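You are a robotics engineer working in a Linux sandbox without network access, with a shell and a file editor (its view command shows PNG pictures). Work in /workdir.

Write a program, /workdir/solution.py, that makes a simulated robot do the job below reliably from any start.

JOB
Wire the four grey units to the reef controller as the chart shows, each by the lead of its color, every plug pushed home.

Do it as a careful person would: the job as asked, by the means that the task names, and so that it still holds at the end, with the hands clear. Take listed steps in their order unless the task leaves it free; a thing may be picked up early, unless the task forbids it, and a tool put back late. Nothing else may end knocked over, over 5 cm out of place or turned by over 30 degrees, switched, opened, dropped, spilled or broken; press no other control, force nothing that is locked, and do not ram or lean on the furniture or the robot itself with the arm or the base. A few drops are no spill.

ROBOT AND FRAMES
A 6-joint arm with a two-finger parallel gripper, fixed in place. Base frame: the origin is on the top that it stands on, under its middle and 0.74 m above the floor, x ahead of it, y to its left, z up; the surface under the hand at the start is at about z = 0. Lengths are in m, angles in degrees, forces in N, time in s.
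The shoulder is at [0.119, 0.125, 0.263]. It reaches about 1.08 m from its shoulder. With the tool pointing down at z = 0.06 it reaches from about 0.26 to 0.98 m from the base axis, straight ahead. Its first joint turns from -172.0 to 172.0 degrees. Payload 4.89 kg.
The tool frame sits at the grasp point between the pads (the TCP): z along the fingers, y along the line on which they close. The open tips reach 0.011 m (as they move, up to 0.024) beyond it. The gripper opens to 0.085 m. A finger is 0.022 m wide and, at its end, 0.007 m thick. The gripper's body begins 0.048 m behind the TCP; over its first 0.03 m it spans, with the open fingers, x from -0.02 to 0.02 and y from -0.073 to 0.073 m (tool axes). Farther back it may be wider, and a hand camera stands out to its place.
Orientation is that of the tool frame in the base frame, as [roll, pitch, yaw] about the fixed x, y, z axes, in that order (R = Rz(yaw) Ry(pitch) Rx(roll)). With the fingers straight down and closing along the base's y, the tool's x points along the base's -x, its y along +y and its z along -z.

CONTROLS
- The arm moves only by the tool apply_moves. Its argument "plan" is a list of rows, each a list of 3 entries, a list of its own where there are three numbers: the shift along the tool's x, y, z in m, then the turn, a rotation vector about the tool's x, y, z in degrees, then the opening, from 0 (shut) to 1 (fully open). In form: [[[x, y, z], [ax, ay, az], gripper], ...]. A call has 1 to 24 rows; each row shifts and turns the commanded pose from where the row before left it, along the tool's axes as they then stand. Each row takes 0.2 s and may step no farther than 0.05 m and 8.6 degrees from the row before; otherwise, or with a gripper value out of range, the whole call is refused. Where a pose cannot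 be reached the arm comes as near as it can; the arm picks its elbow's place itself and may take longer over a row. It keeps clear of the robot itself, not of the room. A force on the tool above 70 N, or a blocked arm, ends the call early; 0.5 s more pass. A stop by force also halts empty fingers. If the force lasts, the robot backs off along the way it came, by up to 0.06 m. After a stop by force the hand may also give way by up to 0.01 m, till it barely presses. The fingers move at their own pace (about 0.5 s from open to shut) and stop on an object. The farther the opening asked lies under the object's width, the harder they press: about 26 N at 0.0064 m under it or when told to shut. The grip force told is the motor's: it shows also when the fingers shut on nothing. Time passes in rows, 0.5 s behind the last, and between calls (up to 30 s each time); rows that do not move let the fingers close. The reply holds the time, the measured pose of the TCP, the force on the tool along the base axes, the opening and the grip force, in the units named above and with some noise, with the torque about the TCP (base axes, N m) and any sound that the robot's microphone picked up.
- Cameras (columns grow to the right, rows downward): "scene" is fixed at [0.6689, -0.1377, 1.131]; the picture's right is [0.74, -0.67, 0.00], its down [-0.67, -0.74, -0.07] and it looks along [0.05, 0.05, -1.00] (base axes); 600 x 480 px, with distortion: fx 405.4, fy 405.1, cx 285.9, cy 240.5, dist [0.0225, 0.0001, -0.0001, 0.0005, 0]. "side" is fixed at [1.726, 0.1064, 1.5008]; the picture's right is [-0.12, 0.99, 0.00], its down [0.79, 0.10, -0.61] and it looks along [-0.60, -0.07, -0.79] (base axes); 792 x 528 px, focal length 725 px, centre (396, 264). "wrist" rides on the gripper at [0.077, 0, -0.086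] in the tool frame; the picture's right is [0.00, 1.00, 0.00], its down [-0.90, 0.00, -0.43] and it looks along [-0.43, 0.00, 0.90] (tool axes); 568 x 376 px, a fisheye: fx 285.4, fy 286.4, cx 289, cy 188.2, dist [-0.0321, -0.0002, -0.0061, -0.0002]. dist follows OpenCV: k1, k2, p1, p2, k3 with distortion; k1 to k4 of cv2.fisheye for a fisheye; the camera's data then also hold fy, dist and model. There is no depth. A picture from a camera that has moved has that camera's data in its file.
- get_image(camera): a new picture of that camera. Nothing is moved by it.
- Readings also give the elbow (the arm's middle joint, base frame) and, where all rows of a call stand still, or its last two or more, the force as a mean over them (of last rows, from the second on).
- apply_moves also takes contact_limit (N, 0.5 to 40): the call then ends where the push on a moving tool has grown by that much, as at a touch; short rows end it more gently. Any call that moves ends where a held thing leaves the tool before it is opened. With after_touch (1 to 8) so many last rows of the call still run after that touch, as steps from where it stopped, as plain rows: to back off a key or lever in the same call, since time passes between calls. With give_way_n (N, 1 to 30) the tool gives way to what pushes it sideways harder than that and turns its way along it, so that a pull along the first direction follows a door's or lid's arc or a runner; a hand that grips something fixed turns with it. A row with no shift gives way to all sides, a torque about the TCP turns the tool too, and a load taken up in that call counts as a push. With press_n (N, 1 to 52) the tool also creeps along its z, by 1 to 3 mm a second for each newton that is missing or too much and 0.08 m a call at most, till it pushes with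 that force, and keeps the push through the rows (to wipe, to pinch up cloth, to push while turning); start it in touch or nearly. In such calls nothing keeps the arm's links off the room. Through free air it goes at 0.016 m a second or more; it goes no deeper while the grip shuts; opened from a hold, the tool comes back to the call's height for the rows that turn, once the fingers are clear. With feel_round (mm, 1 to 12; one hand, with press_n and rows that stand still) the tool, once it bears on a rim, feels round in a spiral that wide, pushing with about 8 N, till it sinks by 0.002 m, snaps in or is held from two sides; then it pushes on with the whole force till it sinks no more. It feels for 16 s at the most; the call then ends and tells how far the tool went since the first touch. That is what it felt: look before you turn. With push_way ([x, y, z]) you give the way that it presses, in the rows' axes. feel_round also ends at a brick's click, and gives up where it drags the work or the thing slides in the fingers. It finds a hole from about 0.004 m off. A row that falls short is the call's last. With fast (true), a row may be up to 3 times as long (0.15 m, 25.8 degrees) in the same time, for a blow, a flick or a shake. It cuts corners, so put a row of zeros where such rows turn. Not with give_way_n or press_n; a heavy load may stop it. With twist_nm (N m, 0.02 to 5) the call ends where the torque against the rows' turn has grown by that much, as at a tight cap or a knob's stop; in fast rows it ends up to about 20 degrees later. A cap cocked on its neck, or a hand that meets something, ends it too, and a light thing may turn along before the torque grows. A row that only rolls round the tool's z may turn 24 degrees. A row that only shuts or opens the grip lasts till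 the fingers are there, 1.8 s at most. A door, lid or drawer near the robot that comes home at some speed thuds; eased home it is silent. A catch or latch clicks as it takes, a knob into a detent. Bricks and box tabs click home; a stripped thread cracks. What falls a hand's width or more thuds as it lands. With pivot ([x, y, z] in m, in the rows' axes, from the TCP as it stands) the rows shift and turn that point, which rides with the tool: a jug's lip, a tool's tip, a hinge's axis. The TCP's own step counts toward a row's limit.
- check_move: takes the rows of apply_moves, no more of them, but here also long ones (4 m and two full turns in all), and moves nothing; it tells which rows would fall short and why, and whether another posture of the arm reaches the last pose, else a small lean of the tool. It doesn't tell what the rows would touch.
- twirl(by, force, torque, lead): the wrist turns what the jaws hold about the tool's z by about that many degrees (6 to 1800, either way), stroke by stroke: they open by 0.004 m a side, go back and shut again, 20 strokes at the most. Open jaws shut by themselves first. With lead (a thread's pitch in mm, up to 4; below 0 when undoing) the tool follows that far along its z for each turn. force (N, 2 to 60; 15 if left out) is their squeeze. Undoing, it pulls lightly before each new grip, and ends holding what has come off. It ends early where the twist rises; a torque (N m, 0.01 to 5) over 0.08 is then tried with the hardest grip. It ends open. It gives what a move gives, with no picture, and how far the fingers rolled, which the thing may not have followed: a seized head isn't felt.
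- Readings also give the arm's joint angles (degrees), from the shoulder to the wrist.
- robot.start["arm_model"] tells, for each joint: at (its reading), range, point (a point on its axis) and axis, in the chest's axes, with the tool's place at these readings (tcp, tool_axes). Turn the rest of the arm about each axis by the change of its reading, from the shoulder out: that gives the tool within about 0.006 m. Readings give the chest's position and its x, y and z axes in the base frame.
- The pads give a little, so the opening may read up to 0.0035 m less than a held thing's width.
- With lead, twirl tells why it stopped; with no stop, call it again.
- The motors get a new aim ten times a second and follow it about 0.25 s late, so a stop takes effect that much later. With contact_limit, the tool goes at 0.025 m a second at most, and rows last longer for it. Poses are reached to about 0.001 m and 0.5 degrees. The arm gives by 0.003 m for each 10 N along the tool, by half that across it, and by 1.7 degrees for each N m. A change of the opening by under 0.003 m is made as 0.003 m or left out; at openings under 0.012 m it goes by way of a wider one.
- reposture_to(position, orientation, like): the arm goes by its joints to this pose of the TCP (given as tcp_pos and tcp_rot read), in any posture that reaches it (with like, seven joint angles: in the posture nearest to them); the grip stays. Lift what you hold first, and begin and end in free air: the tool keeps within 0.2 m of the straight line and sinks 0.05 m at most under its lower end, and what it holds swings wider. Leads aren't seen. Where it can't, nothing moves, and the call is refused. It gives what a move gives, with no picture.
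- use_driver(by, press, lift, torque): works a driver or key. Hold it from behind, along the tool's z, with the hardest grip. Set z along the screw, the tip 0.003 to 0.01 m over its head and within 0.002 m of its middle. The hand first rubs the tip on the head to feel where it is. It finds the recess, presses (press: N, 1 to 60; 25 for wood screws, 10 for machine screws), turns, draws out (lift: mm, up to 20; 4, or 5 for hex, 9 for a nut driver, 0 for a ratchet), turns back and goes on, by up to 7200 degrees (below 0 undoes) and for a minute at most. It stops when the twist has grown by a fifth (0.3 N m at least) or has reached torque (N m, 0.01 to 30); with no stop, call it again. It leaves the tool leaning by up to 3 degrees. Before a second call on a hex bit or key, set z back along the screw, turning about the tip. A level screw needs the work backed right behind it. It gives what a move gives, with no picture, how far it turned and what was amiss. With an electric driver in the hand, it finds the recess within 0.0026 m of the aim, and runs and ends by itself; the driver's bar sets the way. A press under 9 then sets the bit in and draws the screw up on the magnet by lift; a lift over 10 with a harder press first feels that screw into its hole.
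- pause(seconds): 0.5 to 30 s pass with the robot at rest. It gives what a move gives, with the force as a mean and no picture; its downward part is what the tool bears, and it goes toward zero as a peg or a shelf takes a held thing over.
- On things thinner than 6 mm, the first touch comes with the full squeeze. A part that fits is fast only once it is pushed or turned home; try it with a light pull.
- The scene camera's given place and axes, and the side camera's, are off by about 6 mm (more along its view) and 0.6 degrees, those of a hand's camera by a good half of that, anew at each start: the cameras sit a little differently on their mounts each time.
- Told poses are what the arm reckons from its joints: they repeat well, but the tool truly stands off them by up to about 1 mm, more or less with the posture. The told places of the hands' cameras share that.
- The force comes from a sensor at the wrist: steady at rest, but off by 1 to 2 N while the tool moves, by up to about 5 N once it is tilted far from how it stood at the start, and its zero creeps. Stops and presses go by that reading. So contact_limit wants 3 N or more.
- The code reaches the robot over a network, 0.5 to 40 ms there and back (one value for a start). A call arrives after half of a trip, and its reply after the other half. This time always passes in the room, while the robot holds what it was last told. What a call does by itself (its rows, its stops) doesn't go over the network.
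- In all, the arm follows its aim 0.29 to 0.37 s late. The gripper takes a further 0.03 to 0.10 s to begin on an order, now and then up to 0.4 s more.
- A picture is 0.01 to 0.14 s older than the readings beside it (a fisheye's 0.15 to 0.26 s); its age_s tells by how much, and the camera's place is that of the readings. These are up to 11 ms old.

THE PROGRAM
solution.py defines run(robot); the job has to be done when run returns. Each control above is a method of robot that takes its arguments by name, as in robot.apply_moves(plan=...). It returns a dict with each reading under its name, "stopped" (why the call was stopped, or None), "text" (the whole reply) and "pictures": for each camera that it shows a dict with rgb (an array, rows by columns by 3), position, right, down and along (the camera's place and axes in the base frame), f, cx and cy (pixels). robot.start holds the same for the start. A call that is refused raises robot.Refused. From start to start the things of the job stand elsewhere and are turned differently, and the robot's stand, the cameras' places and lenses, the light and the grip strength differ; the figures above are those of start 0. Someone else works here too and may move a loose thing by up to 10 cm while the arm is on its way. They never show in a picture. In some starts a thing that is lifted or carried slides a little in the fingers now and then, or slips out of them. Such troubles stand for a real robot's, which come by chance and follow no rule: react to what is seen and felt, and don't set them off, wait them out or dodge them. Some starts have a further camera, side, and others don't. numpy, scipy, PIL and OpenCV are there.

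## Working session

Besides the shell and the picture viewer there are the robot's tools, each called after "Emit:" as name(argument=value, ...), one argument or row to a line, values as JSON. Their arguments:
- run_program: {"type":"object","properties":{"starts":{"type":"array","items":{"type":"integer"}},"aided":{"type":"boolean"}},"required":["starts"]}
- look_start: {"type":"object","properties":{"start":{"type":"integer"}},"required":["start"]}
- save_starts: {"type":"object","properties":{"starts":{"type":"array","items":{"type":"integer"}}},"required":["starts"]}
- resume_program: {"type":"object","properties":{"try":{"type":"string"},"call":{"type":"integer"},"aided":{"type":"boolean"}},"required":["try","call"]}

Start 0 reads:
clock: 0.0
tcp_pos: [0.5539, -0.0867, 0.3077]
tcp_rot: [180.0, 0.0, 180.0]
contact_force: [0.0, 0.0, 0.0]
torque: [0.0, 0.0, 0.0]
gripper_width: 0.0851
finger_force: 0.0
joint angles: [-25.5, 2.2, 0.0, 108.4, 110.7, 90.0, -25.5]
elbow: [0.078, -0.0011, 0.6879]
chest position: [0.0, 0.0001, 0.2631]
chest axes: [[1.0, 0.0, 0.0], [0.0, 1.0, 0.0], [0.0, 0.0, 1.0]]
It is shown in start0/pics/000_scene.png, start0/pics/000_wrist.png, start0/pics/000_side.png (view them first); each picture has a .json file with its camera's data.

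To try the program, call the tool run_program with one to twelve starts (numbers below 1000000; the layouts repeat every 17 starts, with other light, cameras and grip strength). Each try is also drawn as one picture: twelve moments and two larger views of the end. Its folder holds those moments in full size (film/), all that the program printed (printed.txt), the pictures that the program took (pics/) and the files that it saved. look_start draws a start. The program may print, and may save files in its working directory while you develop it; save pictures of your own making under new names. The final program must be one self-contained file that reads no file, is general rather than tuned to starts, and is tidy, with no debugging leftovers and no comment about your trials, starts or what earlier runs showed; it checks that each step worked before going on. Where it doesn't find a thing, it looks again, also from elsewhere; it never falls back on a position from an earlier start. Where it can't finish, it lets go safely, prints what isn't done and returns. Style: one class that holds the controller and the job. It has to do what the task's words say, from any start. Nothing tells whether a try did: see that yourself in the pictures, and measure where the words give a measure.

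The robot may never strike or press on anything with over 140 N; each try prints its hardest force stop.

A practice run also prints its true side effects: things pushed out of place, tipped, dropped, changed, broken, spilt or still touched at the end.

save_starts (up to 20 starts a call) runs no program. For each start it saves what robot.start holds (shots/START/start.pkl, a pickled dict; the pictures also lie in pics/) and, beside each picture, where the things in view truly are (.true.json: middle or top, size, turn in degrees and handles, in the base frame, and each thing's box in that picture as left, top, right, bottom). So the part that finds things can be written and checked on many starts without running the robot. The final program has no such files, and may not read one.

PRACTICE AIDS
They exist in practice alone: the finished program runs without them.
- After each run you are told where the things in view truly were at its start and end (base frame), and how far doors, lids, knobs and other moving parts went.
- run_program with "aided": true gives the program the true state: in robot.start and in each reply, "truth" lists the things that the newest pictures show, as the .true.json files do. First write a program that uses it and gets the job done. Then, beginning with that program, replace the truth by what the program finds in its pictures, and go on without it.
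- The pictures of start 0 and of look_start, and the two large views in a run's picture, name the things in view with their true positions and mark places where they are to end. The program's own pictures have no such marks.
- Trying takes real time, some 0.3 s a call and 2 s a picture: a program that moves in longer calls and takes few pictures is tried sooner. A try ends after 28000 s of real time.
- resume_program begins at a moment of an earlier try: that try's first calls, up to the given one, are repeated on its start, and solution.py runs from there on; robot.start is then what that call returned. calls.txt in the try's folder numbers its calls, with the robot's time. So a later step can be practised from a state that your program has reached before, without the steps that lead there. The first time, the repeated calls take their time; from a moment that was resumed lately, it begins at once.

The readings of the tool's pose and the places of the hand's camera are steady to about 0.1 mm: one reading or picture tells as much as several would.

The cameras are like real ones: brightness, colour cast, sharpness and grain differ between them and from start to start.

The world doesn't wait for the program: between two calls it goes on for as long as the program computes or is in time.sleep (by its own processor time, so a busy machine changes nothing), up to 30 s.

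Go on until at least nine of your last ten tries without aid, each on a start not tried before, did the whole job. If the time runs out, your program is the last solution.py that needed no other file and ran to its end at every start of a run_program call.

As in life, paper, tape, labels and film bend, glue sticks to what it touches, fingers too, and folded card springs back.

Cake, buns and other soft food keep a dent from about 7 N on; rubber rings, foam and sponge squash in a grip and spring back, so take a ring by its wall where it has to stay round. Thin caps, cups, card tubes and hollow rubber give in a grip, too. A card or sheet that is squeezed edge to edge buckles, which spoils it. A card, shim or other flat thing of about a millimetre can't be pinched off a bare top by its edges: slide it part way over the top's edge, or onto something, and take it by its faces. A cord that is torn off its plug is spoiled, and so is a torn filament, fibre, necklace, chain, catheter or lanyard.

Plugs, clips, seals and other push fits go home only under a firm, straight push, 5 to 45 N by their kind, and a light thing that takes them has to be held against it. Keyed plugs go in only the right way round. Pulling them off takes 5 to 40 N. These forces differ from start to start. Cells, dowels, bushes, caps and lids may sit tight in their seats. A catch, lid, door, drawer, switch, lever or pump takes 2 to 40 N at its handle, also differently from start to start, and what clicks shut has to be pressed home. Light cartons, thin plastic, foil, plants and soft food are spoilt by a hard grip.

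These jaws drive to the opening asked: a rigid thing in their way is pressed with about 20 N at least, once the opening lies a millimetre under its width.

```bash
cd /workdir; ls -laR . | head -50; for f in start0/pics/*.json; do echo $f; cat $f; echo; done; nproc; python3 -V
```

```text
.:
total 16
drwxr-xr-x  4 agent agent 4096 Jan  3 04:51 .
drwxr-xr-x 22 root  root  4096 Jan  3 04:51 ..
drwxr-xr-x  2 agent agent 4096 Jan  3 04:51 pics
drwxr-xr-x  3 agent agent 4096 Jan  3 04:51 start0

./pics:
total 8
drwxr-xr-x 2 agent agent 4096 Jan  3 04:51 .
drwxr-xr-x 4 agent agent 4096 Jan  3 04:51 ..

./start0:
total 12
drwxr-xr-x 3 agent agent 4096 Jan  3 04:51 .
drwxr-xr-x 4 agent agent 4096 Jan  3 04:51 ..
drwxr-xr-x 2 agent agent 4096 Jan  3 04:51 pics

./start0/pics:
total 1328
drwxr-xr-x 2 agent agent   4096 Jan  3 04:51 .
drwxr-xr-x 3 agent agent   4096 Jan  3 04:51 ..
-rw-r--r-- 1 agent agent    276 Jan  1  1970 000_scene.json
-rw-r--r-- 1 agent agent 396404 Jan  1  1970 000_scene.png
-rw-r--r-- 1 agent agent    197 Jan  1  1970 000_side.json
-rw-r--r-- 1 agent agent 644656 Jan  1  1970 000_side.png
-rw-r--r-- 1 agent agent    274 Jan  1  1970 000_wrist.json
-rw-r--r-- 1 agent agent 293866 Jan  1  1970 000_wrist.png
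start0/pics/000_scene.json
{"position": [0.6689, -0.1377, 1.131], "right": [0.7412, -0.6713, 0.0], "down": [-0.6696, -0.7393, -0.0713], "along": [0.0479, 0.0528, -0.9975], "f": 405.4, "cx": 285.9, "cy": 240.5, "fy": 405.1, "dist": [0.0225, 0.0001, -0.0001, 0.0005, 0], "model": "radial", "age_s": 0.028}
start0/pics/000_side.json
{"position": [1.726, 0.1064, 1.5008], "right": [-0.1226, 0.9925, 0.0], "down": [0.7868, 0.0972, -0.6095], "along": [-0.6049, -0.0748, -0.7928], "f": 725.3, "cx": 396.0, "cy": 264.0, "age_s": 0.032}
start0/pics/000_wrist.json
{"position": [0.4781, -0.087, 0.3933], "right": [-0.0006, 1.0, -0.0002], "down": [0.9024, 0.0007, 0.4309], "along": [0.4309, 0.0001, -0.9024], "f": 285.4, "cx": 289.0, "cy": 188.2, "fy": 286.4, "dist": [-0.0321, -0.0002, -0.0061, -0.0002], "model": "fisheye", "age_s": 0.24}
2
Python 3.13.15
```

View /workdir/start0/pics/000_scene.png

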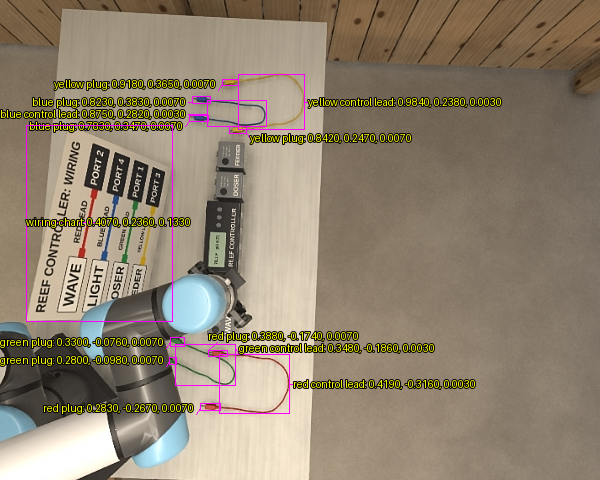

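View /workdir/start0/pics/000_wrist.png

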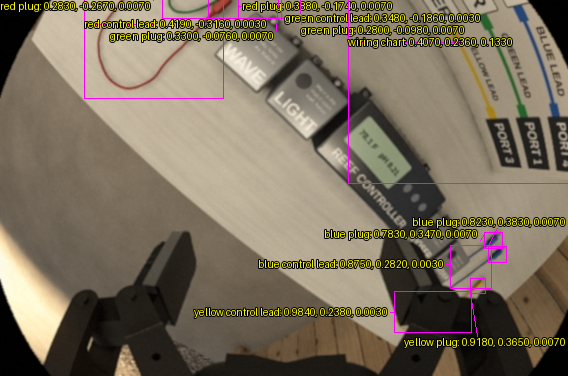

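View /workdir/start0/pics/000_side.png

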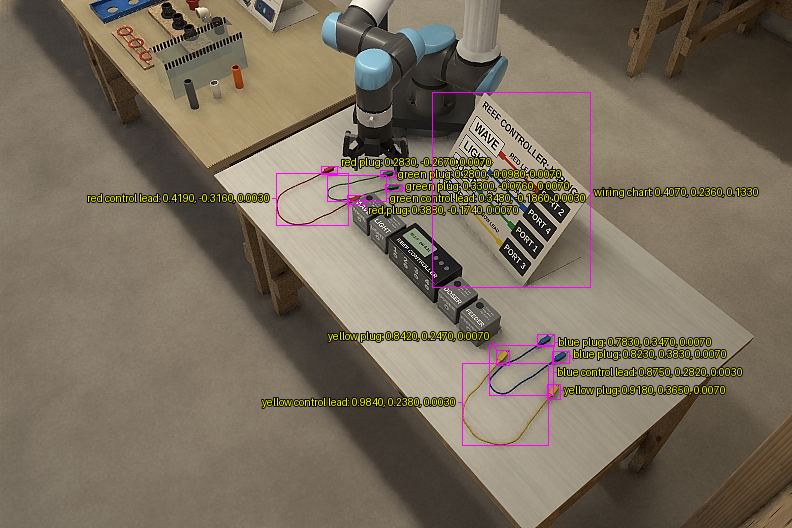

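Emit:
save_starts(
  starts=[0,1,2,3,4,5,6,7,8,9,10,11,12,13,14,15,16],
)

```text
shots/0: start.pkl, pics/000_scene.true.json, pics/000_wrist.true.json, pics/000_side.true.json
shots/1: start.pkl, pics/000_scene.true.json, pics/000_wrist.true.json, pics/000_side.true.json
shots/2: start.pkl, pics/000_scene.true.json, pics/000_wrist.true.json, pics/000_side.true.json
shots/3: start.pkl, pics/000_scene.true.json, pics/000_wrist.true.json, pics/000_side.true.json
shots/4: start.pkl, pics/000_scene.true.json, pics/000_wrist.true.json, pics/000_side.true.json
shots/5: start.pkl, pics/000_scene.true.json, pics/000_wrist.true.json, pics/000_side.true.json
shots/6: start.pkl, pics/000_scene.true.json, pics/000_wrist.true.json, pics/000_side.true.json
shots/7: start.pkl, pics/000_scene.true.json, pics/000_wrist.true.json, pics/000_side.true.json
shots/8: start.pkl, pics/000_scene.true.json, pics/000_wrist.true.json, pics/000_side.true.json
shots/9: start.pkl, pics/000_scene.true.json, pics/000_wrist.true.json, pics/000_side.true.json
shots/10: start.pkl, pics/000_scene.true.json, pics/000_wrist.true.json, pics/000_side.true.json
shots/11: start.pkl, pics/000_scene.true.json, pics/000_wrist.true.json, pics/000_side.true.json
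shots/12: start.pkl, pics/000_scene.true.json, pics/000_wrist.true.json, pics/000_side.true.json
start 13: the simulator could not run this start; take another
shots/14: start.pkl, pics/000_scene.true.json, pics/000_wrist.true.json, pics/000_side.true.json
shots/15: start.pkl, pics/000_scene.true.json, pics/000_wrist.true.json, pics/000_side.true.json
shots/16: start.pkl, pics/000_scene.true.json, pics/000_wrist.true.json, pics/000_side.true.json
```

```bash
cd /workdir; ls shots/0 shots/0/pics; cat shots/0/pics/000_scene.true.json; echo; cat shots/0/pics/000_side.true.json; echo; python3 -c "
import pickle
s=pickle.load(open('shots/0/start.pkl','rb'))
for k,v in s.items():
    if k=='pictures':
        for c,p in v.items(): print(c,{a:(b.shape if a=='rgb' else b) for a,b in p.items()})
    else: print(k,v)
import os
for i in range(17):
    if not os.path.exists(f'shots/{i}/start.pkl'): continue
    s=pickle.load(open(f'shots/{i}/start.pkl','rb'))
    print(i,s['tcp_pos'],s['tcp_rot'],[ (k,v) for k,v in s.items() if 'joint' in k or 'chest_p' in k or 'chest p' in k])
    for c,p in s['pictures'].items(): print('   ',c,p['rgb'].shape,p['position'],p['along'],p['f'],p.get('model'))
"; pip list 2>/dev/null
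```

```text
shots/0:
pics
start.pkl

shots/0/pics:
000_scene.json
000_scene.png
000_scene.true.json
000_side.json
000_side.png
000_side.true.json
000_wrist.json
000_wrist.png
000_wrist.true.json
{"time_s": 0.0, "things": [{"name": "red control lead", "centre": [0.419, -0.316, 0.003], "corners": [[0.299, -0.285, 0.007], [0.408, -0.39, 0.002], [0.495, -0.325, 0.002], [0.404, -0.193, 0.007]], "top_z": 0.007, "box": [219, 354, 289, 413]}, {"name": "red plug", "centre": [0.283, -0.267, 0.007], "size": [0.013, 0.013, 0.052], "yaw": 41.0, "tilt": 90, "foot_top_z": [0.0, 0.013], "box": [200, 403, 220, 410]}, {"name": "red plug", "centre": [0.388, -0.174, 0.007], "size": [0.013, 0.013, 0.052], "yaw": 41.0, "tilt": 90, "foot_top_z": [0.0, 0.013], "box": [208, 350, 227, 356]}, {"name": "blue control lead", "centre": [0.875, 0.282, 0.003], "corners": [[0.798, 0.329, 0.007], [0.907, 0.219, 0.002], [0.936, 0.247, 0.002], [0.839, 0.365, 0.007]], "top_z": 0.007, "box": [207, 100, 266, 126]}, {"name": "blue plug", "centre": [0.783, 0.347, 0.007], "size": [0.013, 0.013, 0.052], "yaw": 41.0, "tilt": 90, "foot_top_z": [0.0, 0.013], "box": [189, 115, 208, 121]}, {"name": "blue plug", "centre": [0.823, 0.383, 0.007], "size": [0.013, 0.013, 0.052], "yaw": 41.0, "tilt": 90, "foot_top_z": [0.0, 0.013], "box": [192, 96, 210, 103]}, {"name": "green control lead", "centre": [0.348, -0.186, 0.003], "corners": [[0.289, -0.118, 0.007], [0.355, -0.255, 0.002], [0.39, -0.24, 0.002], [0.338, -0.096, 0.007]], "top_z": 0.007, "box": [175, 344, 235, 385]}, {"name": "green plug", "centre": [0.28, -0.098, 0.007], "size": [0.013, 0.013, 0.048], "yaw": 24.0, "tilt": 90, "foot_top_z": [0.0, 0.013], "box": [169, 357, 176, 364]}, {"name": "green plug", "centre": [0.33, -0.076, 0.007], "size": [0.013, 0.013, 0.048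], "yaw": 24.0, "tilt": 90, "foot_top_z": [0.0, 0.013], "box": [170, 337, 184, 346]}, {"name": "yellow control lead", "centre": [0.984, 0.238, 0.003], "corners": [[0.936, 0.353, 0.007], [0.86, 0.235, 0.007], [1.004, 0.165, 0.002], [1.058, 0.255, 0.002]], "top_z": 0.007, "box": [238, 74, 304, 129]}, {"name": "yellow plug", "centre": [0.842, 0.247, 0.007], "size": [0.013, 0.013, 0.048], "yaw": 57.0, "tilt": 90, "foot_top_z": [0.0, 0.013], "box": [229, 126, 246, 133]}, {"name": "yellow plug", "centre": [0.918, 0.365, 0.007], "size": [0.013, 0.013, 0.048], "yaw": 57.0, "tilt": 90, "foot_top_z": [0.0, 0.013], "box": [222, 79, 238, 85]}, {"name": "wiring chart", "centre": [0.407, 0.236, 0.133], "size": [0.42, 0.193, 0.265], "yaw": 38.0, "tilt": 0, "foot_top_z": [0.0, 0.265], "box": [26, 125, 172, 321]}]}
{"time_s": 0.0, "things": [{"name": "red control lead", "centre": [0.419, -0.316, 0.003], "corners": [[0.299, -0.285, 0.007], [0.408, -0.39, 0.002], [0.495, -0.325, 0.002], [0.404, -0.193, 0.007]], "top_z": 0.007, "box": [276, 173, 348, 225]}, {"name": "red plug", "centre": [0.283, -0.267, 0.007], "size": [0.013, 0.013, 0.052], "yaw": 41.0, "tilt": 90, "foot_top_z": [0.0, 0.013], "box": [321, 166, 337, 174]}, {"name": "red plug", "centre": [0.388, -0.174, 0.007], "size": [0.013, 0.013, 0.052], "yaw": 41.0, "tilt": 90, "foot_top_z": [0.0, 0.013], "box": [347, 195, 364, 204]}, {"name": "blue control lead", "centre": [0.875, 0.282, 0.003], "corners": [[0.798, 0.329, 0.007], [0.907, 0.219, 0.002], [0.936, 0.247, 0.002], [0.839, 0.365, 0.007]], "top_z": 0.007, "box": [489, 345, 553, 395]}, {"name": "blue plug", "centre": [0.783, 0.347, 0.007], "size": [0.013, 0.013, 0.052], "yaw": 41.0, "tilt": 90, "foot_top_z": [0.0, 0.013], "box": [537, 334, 554, 346]}, {"name": "blue plug", "centre":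 [0.823, 0.383, 0.007], "size": [0.013, 0.013, 0.052], "yaw": 41.0, "tilt": 90, "foot_top_z": [0.0, 0.013], "box": [552, 351, 569, 363]}, {"name": "green control lead", "centre": [0.348, -0.186, 0.003], "corners": [[0.289, -0.118, 0.007], [0.355, -0.255, 0.002], [0.39, -0.24, 0.002], [0.338, -0.096, 0.007]], "top_z": 0.007, "box": [327, 175, 386, 201]}, {"name": "green plug", "centre": [0.28, -0.098, 0.007], "size": [0.013, 0.013, 0.048], "yaw": 24.0, "tilt": 90, "foot_top_z": [0.0, 0.013], "box": [380, 170, 394, 177]}, {"name": "green plug", "centre": [0.33, -0.076, 0.007], "size": [0.013, 0.013, 0.048], "yaw": 24.0, "tilt": 90, "foot_top_z": [0.0, 0.013], "box": [385, 184, 402, 191]}, {"name": "yellow control lead", "centre": [0.984, 0.238, 0.003], "corners": [[0.936, 0.353, 0.007], [0.86, 0.235, 0.007], [1.004, 0.165, 0.002], [1.058, 0.255, 0.002]], "top_z": 0.007, "box": [462, 363, 548, 445]}, {"name": "yellow plug", "centre": [0.842, 0.247, 0.007], "size": [0.013, 0.013, 0.048], "yaw": 57.0, "tilt": 90, "foot_top_z": [0.0, 0.013], "box": [496, 350, 509, 365]}, {"name": "yellow plug", "centre": [0.918, 0.365, 0.007], "size": [0.013, 0.013, 0.048], "yaw": 57.0, "tilt": 90, "foot_top_z": [0.0, 0.013], "box": [547, 384, 560, 399]}, {"name": "wiring chart", "centre": [0.407, 0.236, 0.133], "size": [0.42, 0.193, 0.265], "yaw": 38.0, "tilt": 0, "foot_top_z": [0.0, 0.265], "box": [432, 92, 590, 287]}]}
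stopped None
text clock: 0.0
tcp_pos: [0.5539, -0.0867, 0.3077]
tcp_rot: [180.0, 0.0, 180.0]
contact_force: [0.0, 0.0, 0.0]
torque: [0.0, 0.0, 0.0]
gripper_width: 0.0851
finger_force: 0.0
joint angles: [-25.5, 2.2, 0.0, 108.4, 110.7, 90.0, -25.5]
elbow: [0.078, -0.0011, 0.6879]
chest position: [0.0, 0.0001, 0.2631]
chest axes: [[1.0, 0.0, 0.0], [0.0, 1.0, 0.0], [0.0, 0.0, 1.0]]
clock 0.0
tcp_pos [0.5539, -0.0867, 0.3077]
tcp_rot [180.0, 0.0, 180.0]
contact_force [0.0, 0.0, 0.0]
torque [0.0, 0.0, 0.0]
gripper_width 0.0851
finger_force 0.0
joint angles [-25.5, 2.2, 0.0, 108.4, 110.7, 90.0, -25.5]
elbow [0.078, -0.0011, 0.6879]
chest position [0.0, 0.0001, 0.2631]
chest axes [[1.0, 0.0, 0.0], [0.0, 1.0, 0.0], [0.0, 0.0, 1.0]]
scene {'position': array([ 0.6689, -0.1377,  1.131 ]), 'right': array([ 0.7412, -0.6713,  0.    ]), 'down': array([-0.6696, -0.7393, -0.0713]), 'along': array([ 0.0479,  0.0528, -0.9975]), 'f': 405.4, 'cx': 285.9, 'cy': 240.5, 'fy': 405.1, 'dist': array([ 0.0225,  0.0001, -0.0001,  0.0005,  0.    ]), 'model': 'radial', 'age_s': 0.028, 'rgb': (480, 600, 3)}
wrist {'position': array([ 0.4781, -0.087 ,  0.3933]), 'right': array([-6.e-04,  1.e+00, -2.e-04]), 'down': array([9.024e-01, 7.000e-04, 4.309e-01]), 'along': array([ 4.309e-01,  1.000e-04, -9.024e-01]), 'f': 285.4, 'cx': 289.0, 'cy': 188.2, 'fy': 286.4, 'dist': array([-0.0321, -0.0002, -0.0061, -0.0002]), 'model': 'fisheye', 'age_s': 0.24, 'rgb': (376, 568, 3)}
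side {'position': array([1.726 , 0.1064, 1.5008]), 'right': array([-0.1226,  0.9925,  0.    ]), 'down': array([ 0.7868,  0.0972, -0.6095]), 'along': array([-0.6049, -0.0748, -0.7928]), 'f': 725.3, 'cx': 396.0, 'cy': 264.0, 'age_s': 0.032, 'rgb': (528, 792, 3)}
arm_model {'at': [-25.46, 2.2, 0.0, 108.45, 110.67, 90.01, -25.46], 'range': [[-170.0, 170.0], [-95.0, 112.0], [0.0, 0.0], [2.0, 164.0], [-66.0, 273.0], [-170.0, 170.0], [-175.0, 175.0]], 'point': [[0.06, 0.0, 0.0], [0.1193, 0.1246, 0.0], [0.1193, 0.1246, 0.0], [0.0777, -0.0007, 0.4247], [0.4089, -0.1584, 0.2865], [0.4635, -0.0437, 0.2865], [0.5538, -0.0868, 0.1865]], 'axis': [[0.0, 0.0, 1.0], [0.4299, 0.9029, 0.0], [0.0, 0.0, 0.0], [0.4299, 0.9029, 0.0], [-0.4299, -0.9029, 0.0], [-0.9029, 0.43, -0.0004], [0.0003, -0.0003, -1.0]], 'slides': [False, False, False, False, False, False, False], 'tcp': [0.5539, -0.0868, 0.0445], 'tool_axes': [[-1.0, 0.0001, -0.0003], [0.0001, 1.0, -0.0003], [0.0003, -0.0003, -1.0]]}
0 [0.5539, -0.0867, 0.3077] [180.0, 0.0, 180.0] [('joint angles', [-25.5, 2.2, 0.0, 108.4, 110.7, 90.0, -25.5]), ('chest position', [0.0, 0.0001, 0.2631])]
    scene (480, 600, 3) [ 0.6689 -0.1377  1.131 ] [ 0.0479  0.0528 -0.9975] 405.4 radial
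    wrist (376, 568, 3) [ 0.4781 -0.087   0.3933] [ 4.309e-01  1.000e-04 -9.024e-01] 285.4 fisheye
    side (528, 792, 3) [1.726  0.1064 1.5008] [-0.6049 -0.0748 -0.7928] 725.3 None
1 [0.5801, 0.2559, 0.3749] [180.0, 0.1, 180.0] [('joint angles', [12.8, 10.5, 0.0, 89.0, 99.5, 90.0, 12.8]), ('chest position', [-0.0, -0.0, 0.2632])]
    scene (480, 600, 3) [ 0.656  -0.1625  1.1481] [-0.0867  0.1007 -0.9911] 547.1 radial
    wrist (376, 568, 3) [0.5043 0.2555 0.4607] [ 4.307e-01  4.000e-04 -9.025e-01] 285.4 fisheye
    side (528, 792, 3) [ 1.3819 -0.0694  0.711 ] [-0.8036  0.0135 -0.5951] 673.1 None
2 [0.4903, 0.2245, 0.2978] [-180.0, 0.1, -179.9] [('joint angles', [11.5, 0.5, 0.0, 111.8, 112.3, 90.0, 11.5]), ('chest position', [-0.0001, -0.0, 0.263])]
    scene (480, 600, 3) [ 0.7986 -0.1901  1.125 ] [-0.1966  0.0501 -0.9792] 487.6 radial
    wrist (376, 568, 3) [0.4146 0.2241 0.3836] [ 4.313e-01 -6.000e-04 -9.022e-01] 285.4 fisheye
    side (528, 792, 3) [ 1.6829 -0.1671  0.8839] [-0.8255  0.0667 -0.5605] 725.3 None
3 [0.4859, 0.0348, 0.2894] [-180.0, 0.0, 179.9] [('joint angles', [-13.7, -7.5, 0.0, 120.4, 113.0, 89.9, -13.6]), ('chest position', [-0.0, -0.0001, 0.2632])]
    scene (480, 600, 3) [ 0.7772 -0.0377  1.1339] [-0.1394 -0.0246 -0.9899] 396.2 radial
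    wrist (376, 568, 3) [0.4101 0.0343 0.3754] [ 4.308e-01  9.000e-04 -9.024e-01] 285.4 fisheye
    side (528, 792, 3) [ 0.5034 -0.7556  0.8121] [ 0.0626  0.7162 -0.6951] 646.6 None
4 [0.2361, -0.3613, 0.3668] [-180.0, 0.0, -180.0] [('joint angles', [-83.5, -14.7, 0.0, 114.3, 99.6, 90.0, -83.5]), ('chest position', [-0.0, 0.0001, 0.2632])]
    scene (480, 600, 3) [ 0.5136 -0.4332  1.1437] [ 9.00e-04  4.46e-02 -9.99e-01] 480.7 radial
    wrist (376, 568, 3) [ 0.1603 -0.3615  0.4529] [ 4.305e-01  2.000e-04 -9.026e-01] 285.4 fisheye
    side (528, 792, 3) [1.0378 0.1563 1.2487] [-0.3911 -0.3728 -0.8415] 725.3 None
5 [0.621, 0.1537, 0.3534] [-179.9, 0.0, -179.9] [('joint angles', [2.0, 11.3, 0.0, 91.1, 102.5, 90.1, 2.0]), ('chest position', [-0.0001, -0.0001, 0.263])]
    scene (480, 600, 3) [ 0.8283 -0.2691  1.0844] [-0.1475  0.2391 -0.9597] 516.1 radial
    wrist (376, 568, 3) [0.5453 0.1535 0.4391] [ 4.318e-01 -9.000e-04 -9.019e-01] 285.4 fisheye
    side (528, 792, 3) [ 0.2846 -0.5913  0.8432] [ 0.3177  0.5678 -0.7594] 508.9 None
6 [0.4922, 0.262, 0.3015] [179.9, 0.0, 180.0] [('joint angles', [15.8, 3.0, 0.0, 108.5, 111.6, 90.0, 15.8]), ('chest position', [-0.0001, -0.0, 0.263])]
    scene (480, 600, 3) [0.8439 0.0677 1.1303] [-0.1479  0.015  -0.9889] 449.0 radial
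    wrist (376, 568, 3) [0.4164 0.2616 0.3873] [ 0.4308 -0.0016 -0.9024] 285.4 fisheye
    side (528, 792, 3) [0.9614 1.0566 0.9516] [-0.266  -0.7566 -0.5974] 725.3 None
7 [0.4784, -0.3656, 0.3062] [-180.0, 0.0, -180.0] [('joint angles', [-55.1, 9.6, 0.0, 100.4, 109.9, 90.0, -55.1]), ('chest position', [-0.0001, -0.0001, 0.2632])]
    scene (480, 600, 3) [ 0.7005 -0.2251  1.4703] [-0.1263 -0.0803 -0.9887] 665.6 radial
    wrist (376, 568, 3) [ 0.4029 -0.3658  0.3921] [ 4.301e-01  3.000e-04 -9.028e-01] 285.4 fisheye
    side (528, 792, 3) [ 1.0757 -0.9374  1.1944] [-0.4255  0.4338 -0.7942] 725.3 None
8 [0.5232, -0.039, 0.355] [-180.0, 0.0, -180.0] [('joint angles', [-21.5, -4.6, 0.0, 107.9, 103.3, 90.0, -21.5]), ('chest position', [-0.0021, 0.0003, 0.2631])]
    scene (480, 600, 3) [0.4659 0.739  1.1208] [ 0.0953 -0.2326 -0.9679] 500.0 radial
    wrist (376, 568, 3) [ 0.4476 -0.0393  0.4409] [ 0.4304  0.0016 -0.9026] 285.4 fisheye
    side (528, 792, 3) [1.4429 1.0102 0.9376] [-0.6604 -0.4333 -0.6133] 725.3 None
9 [0.5469, 0.2094, 0.3158] [-180.0, 0.0, -180.0] [('joint angles', [8.6, 5.7, 0.0, 103.4, 109.1, 90.0, 8.6]), ('chest position', [0.0001, -0.0001, 0.2629])]
    scene (480, 600, 3) [ 0.7288 -0.2333  1.1149] [-0.0931  0.1516 -0.9841] 542.3 radial
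    wrist (376, 568, 3) [0.4712 0.2092 0.4015] [ 4.306e-01 -3.000e-04 -9.025e-01] 285.4 fisheye
    side (528, 792, 3) [ 1.567  -0.2268  1.0549] [-0.7201  0.1239 -0.6827] 725.3 None
10 [0.4335, -0.3607, 0.3156] [180.0, 0.0, 180.0] [('joint angles', [-59.0, 4.2, 0.0, 105.0, 109.3, 90.0, -59.0]), ('chest position', [0.0001, -0.0, 0.263])]
    scene (480, 600, 3) [ 0.6828 -0.2638  1.1501] [-0.1489 -0.0668 -0.9866] 539.0 radial
    wrist (376, 568, 3) [ 0.3576 -0.3609  0.4014] [ 4.291e-01 -2.000e-04 -9.033e-01] 285.4 fisheye
    side (528, 792, 3) [ 0.7331 -1.0553  0.8075] [-0.2714  0.6635 -0.6972] 577.2 None
11 [0.5702, 0.0474, 0.3258] [-179.9, 0.0, 180.0] [('joint angles', [-9.8, 2.9, 0.0, 104.9, 107.8, 90.1, -9.8]), ('chest position', [0.0001, -0.0001, 0.263])]
    scene (480, 600, 3) [ 0.8414 -0.3126  1.0921] [-0.231   0.2683 -0.9352] 494.5 radial
    wrist (376, 568, 3) [0.4945 0.0471 0.4116] [ 4.297e-01 -5.000e-04 -9.030e-01] 285.4 fisheye
    side (528, 792, 3) [1.3577 0.1179 1.2388] [-0.545  -0.1218 -0.8296] 704.8 None
12 [0.5397, 0.0034, 0.348] [180.0, 0.0, -180.0] [('joint angles', [-15.9, -2.6, 0.0, 107.0, 104.4, 90.0, -15.9]), ('chest position', [-0.0001, 0.0, 0.263])]
    scene (480, 600, 3) [ 0.355  -0.9445  0.3442] [ 0.235   0.9314 -0.278 ] 628.7 radial
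    wrist (376, 568, 3) [0.4638 0.0026 0.4339] [ 4.295e-01 -2.000e-04 -9.031e-01] 285.4 fisheye
    side (528, 792, 3) [ 0.471  -0.9482  1.112 ] [ 0.1099  0.6488 -0.753 ] 725.3 None
14 [0.6196, 0.0814, 0.3534] [180.0, 0.1, 180.0] [('joint angles', [-5.4, 9.1, 0.0, 93.8, 103.0, 90.0, -5.4]), ('chest position', [-0.0, -0.0001, 0.2629])]
    scene (480, 600, 3) [ 0.9149 -0.1227  1.0863] [-0.2536  0.0314 -0.9668] 457.7 radial
    wrist (376, 568, 3) [0.5439 0.0811 0.4392] [ 0.4329 -0.     -0.9014] 285.4 fisheye
    side (528, 792, 3) [ 0.4638 -0.8945  1.1998] [ 0.0893  0.6117 -0.7861] 725.3 None
15 [0.5138, 0.1312, 0.3438] [180.0, 0.0, 180.0] [('joint angles', [-0.3, -3.5, 0.0, 108.5, 105.0, 90.0, -0.3]), ('chest position', [0.0001, -0.0002, 0.263])]
    scene (480, 600, 3) [0.7579 0.1919 1.1461] [-0.1211 -0.0778 -0.9896] 387.8 radial
    wrist (376, 568, 3) [0.4381 0.1311 0.4298] [ 4.317e-01 -8.000e-04 -9.020e-01] 285.4 fisheye
    side (528, 792, 3) [ 0.7323 -0.7961  1.1655] [-0.0706  0.625  -0.7774] 725.3 None
16 [0.5023, 0.3719, 0.2755] [-180.0, 0.0, 180.0] [('joint angles', [26.7, 14.1, 0.0, 99.7, 113.7, 90.0, 26.6]), ('chest position', [-0.0, 0.0, 0.263])]
    scene (480, 600, 3) [ 0.5146 -0.1663  1.1476] [ 0.086   0.0838 -0.9928] 427.0 radial
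    wrist (376, 568, 3) [0.4267 0.3714 0.3613] [ 4.311e-01 -3.000e-04 -9.023e-01] 285.4 fisheye
    side (528, 792, 3) [ 0.7365 -1.1842  1.4394] [-0.0597  0.6433 -0.7633] 725.3 None
```

```bash
cd /workdir; mkdir -p v; python3 -c "
import cv2, numpy as np, scipy, PIL
print(cv2.__version__, np.__version__, scipy.__version__, PIL.__version__)
ids=[0,1,2,3,4,5,6,7,8,9,10,11,12,14,15,16]
for cam in ['scene','side','wrist']:
  n=6 if cam!='side' else 4
  w=3 if cam!='side' else 2
  for k in range(0,16,n):
    ims=[]
    for i in ids[k:k+n]:
        im=cv2.imread(f'shots/{i}/pics/000_{cam}.png'); cv2.putText(im,str(i),(5,25),0,1,(0,0,255),2); ims.append(im)
    while len(ims)<n: ims.append(ims[0]*0)
    cv2.imwrite(f'v/{cam}_{k//n}.png',np.vstack([np.hstack(ims[j:j+w]) for j in range(0,n,w)]))
"; ls v; fc-list | head -30; python3 -c "help('modules')" 2>/dev/null | head -80
```

```text
4.12.0 2.3.5 1.16.1 12.3.0
scene_0.png
scene_1.png
scene_2.png
side_0.png
side_1.png
side_2.png
side_3.png
wrist_0.png
wrist_1.png
wrist_2.png

Please wait a moment while I gather a list of all available modules...

OpenGL              _stat               fcntl               readline
PIL                 _statistics         filecmp             reprlib
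__future__          _string             fileinput           resource
__hello__           _strptime           fnmatch             rlcompleter
__phello__          _struct             fractions           robot_link
_abc                _suggestions        fsspec              runpy
_aix_support        _symtable           ftplib              sched
_android_support    _sysconfig          functools           scipy
_apple_support      _sysconfigdata__linux_x86_64-linux-gnu gc                  secrets
_ast                _testbuffer         genericpath         select
_asyncio            _testcapi           getopt              selectors
_bisect             _testclinic         getpass             shelve
_blake2             _testclinic_limited gettext             shlex
_bz2                _testexternalinspection glfw                shutil
_codecs             _testimportmultiple glob                signal
_codecs_cn          _testinternalcapi   graphlib            site
_codecs_hk          _testlimitedcapi    grp                 smtplib
_codecs_iso2022     _testmultiphase     gzip                socket
_codecs_jp          _testsinglephase    hashlib             socketserver
_codecs_kr          _thread             heapq               sqlite3
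_codecs_tw          _threading_local    hmac                sre_compile
_collections        _tokenize           html                sre_constants
_collections_abc    _tracemalloc        http                sre_parse
_colorize           _typing             idlelib             ssl
_compat_pickle      _uuid               imaplib             stat
_compression        _warnings           importlib           statistics
_contextvars        _weakref            importlib_resources string
_csv                _weakrefset         inspect             stringprep
_ctypes             _xxtestfuzz         io                  struct
_ctypes_test        _zoneinfo           ipaddress           subprocess
_curses             abc                 itertools           symtable
_curses_panel       absl                json                sys
_datetime           antigravity         keyword             sysconfig
_dbm                argparse            linecache           syslog
_decimal            array               locale              tabnanny
_elementtree        ast                 logging             tarfile
_functools          asyncio             lzma                tempfile
_gdbm               atexit              mailbox             termios
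_hashlib            base64              marshal             test
_heapq              bdb                 math                textwrap
_imp                binascii            mimetypes           this
_interpchannels     bisect              mmap                threading
_interpqueues       builtins            modulefinder        time
_interpreters       bz2                 mujoco              timeit
_io                 cProfile            multiprocessing     tkinter
_ios_support        calendar            netrc               token
_json               cmath               ntpath              tokenize
_locale             cmd                 nturl2path          tomllib
_lsprof             code                numbers             trace
_lzma               codecs              numpy               traceback
_markupbase         codeop              opcode              tracemalloc
_md5                collections         operator            tty
_multibytecodec     colorsys            optparse            turtle
_multiprocessing    compileall          os                  turtledemo
_opcode             concurrent          pathlib             types
_opcode_metadata    configparser        pdb                 typing
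_operator           contextlib          pickle              typing_extensions
_osx_support        contextvars         pickletools         unicodedata
_pickle             copy                pkgutil             unittest
_posixshmem         copyreg             platform            urllib
_posixsubprocess    csv                 plistlib            uuid
_py_abc             ctypes              poplib              venv
_pydatetime         curses              posix               warnings
_pydecimal          cv2                 posixpath           wave
_pyio               dataclasses         pprint              weakref
_pylong             datetime            profile             webbrowser
_pyrepl             dbm                 pstats              wsgiref
_queue              decimal             pty                 xml
_random             difflib             pwd                 xmlrpc
_sha1               dis                 py_compile          xxlimited
_sha2               doctest             pyclbr              xxlimited_35
_sha3               email               pydoc               xxsubtype
_signal             encodings           pydoc_data          zipapp
_sitebuiltins       ensurepip           pyexpat             zipfile
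_socket             enum                queue               zipimport
_sqlite3            errno               quopri              zipp
_sre                etils               random              zlibbash: fc-list: command not found
```

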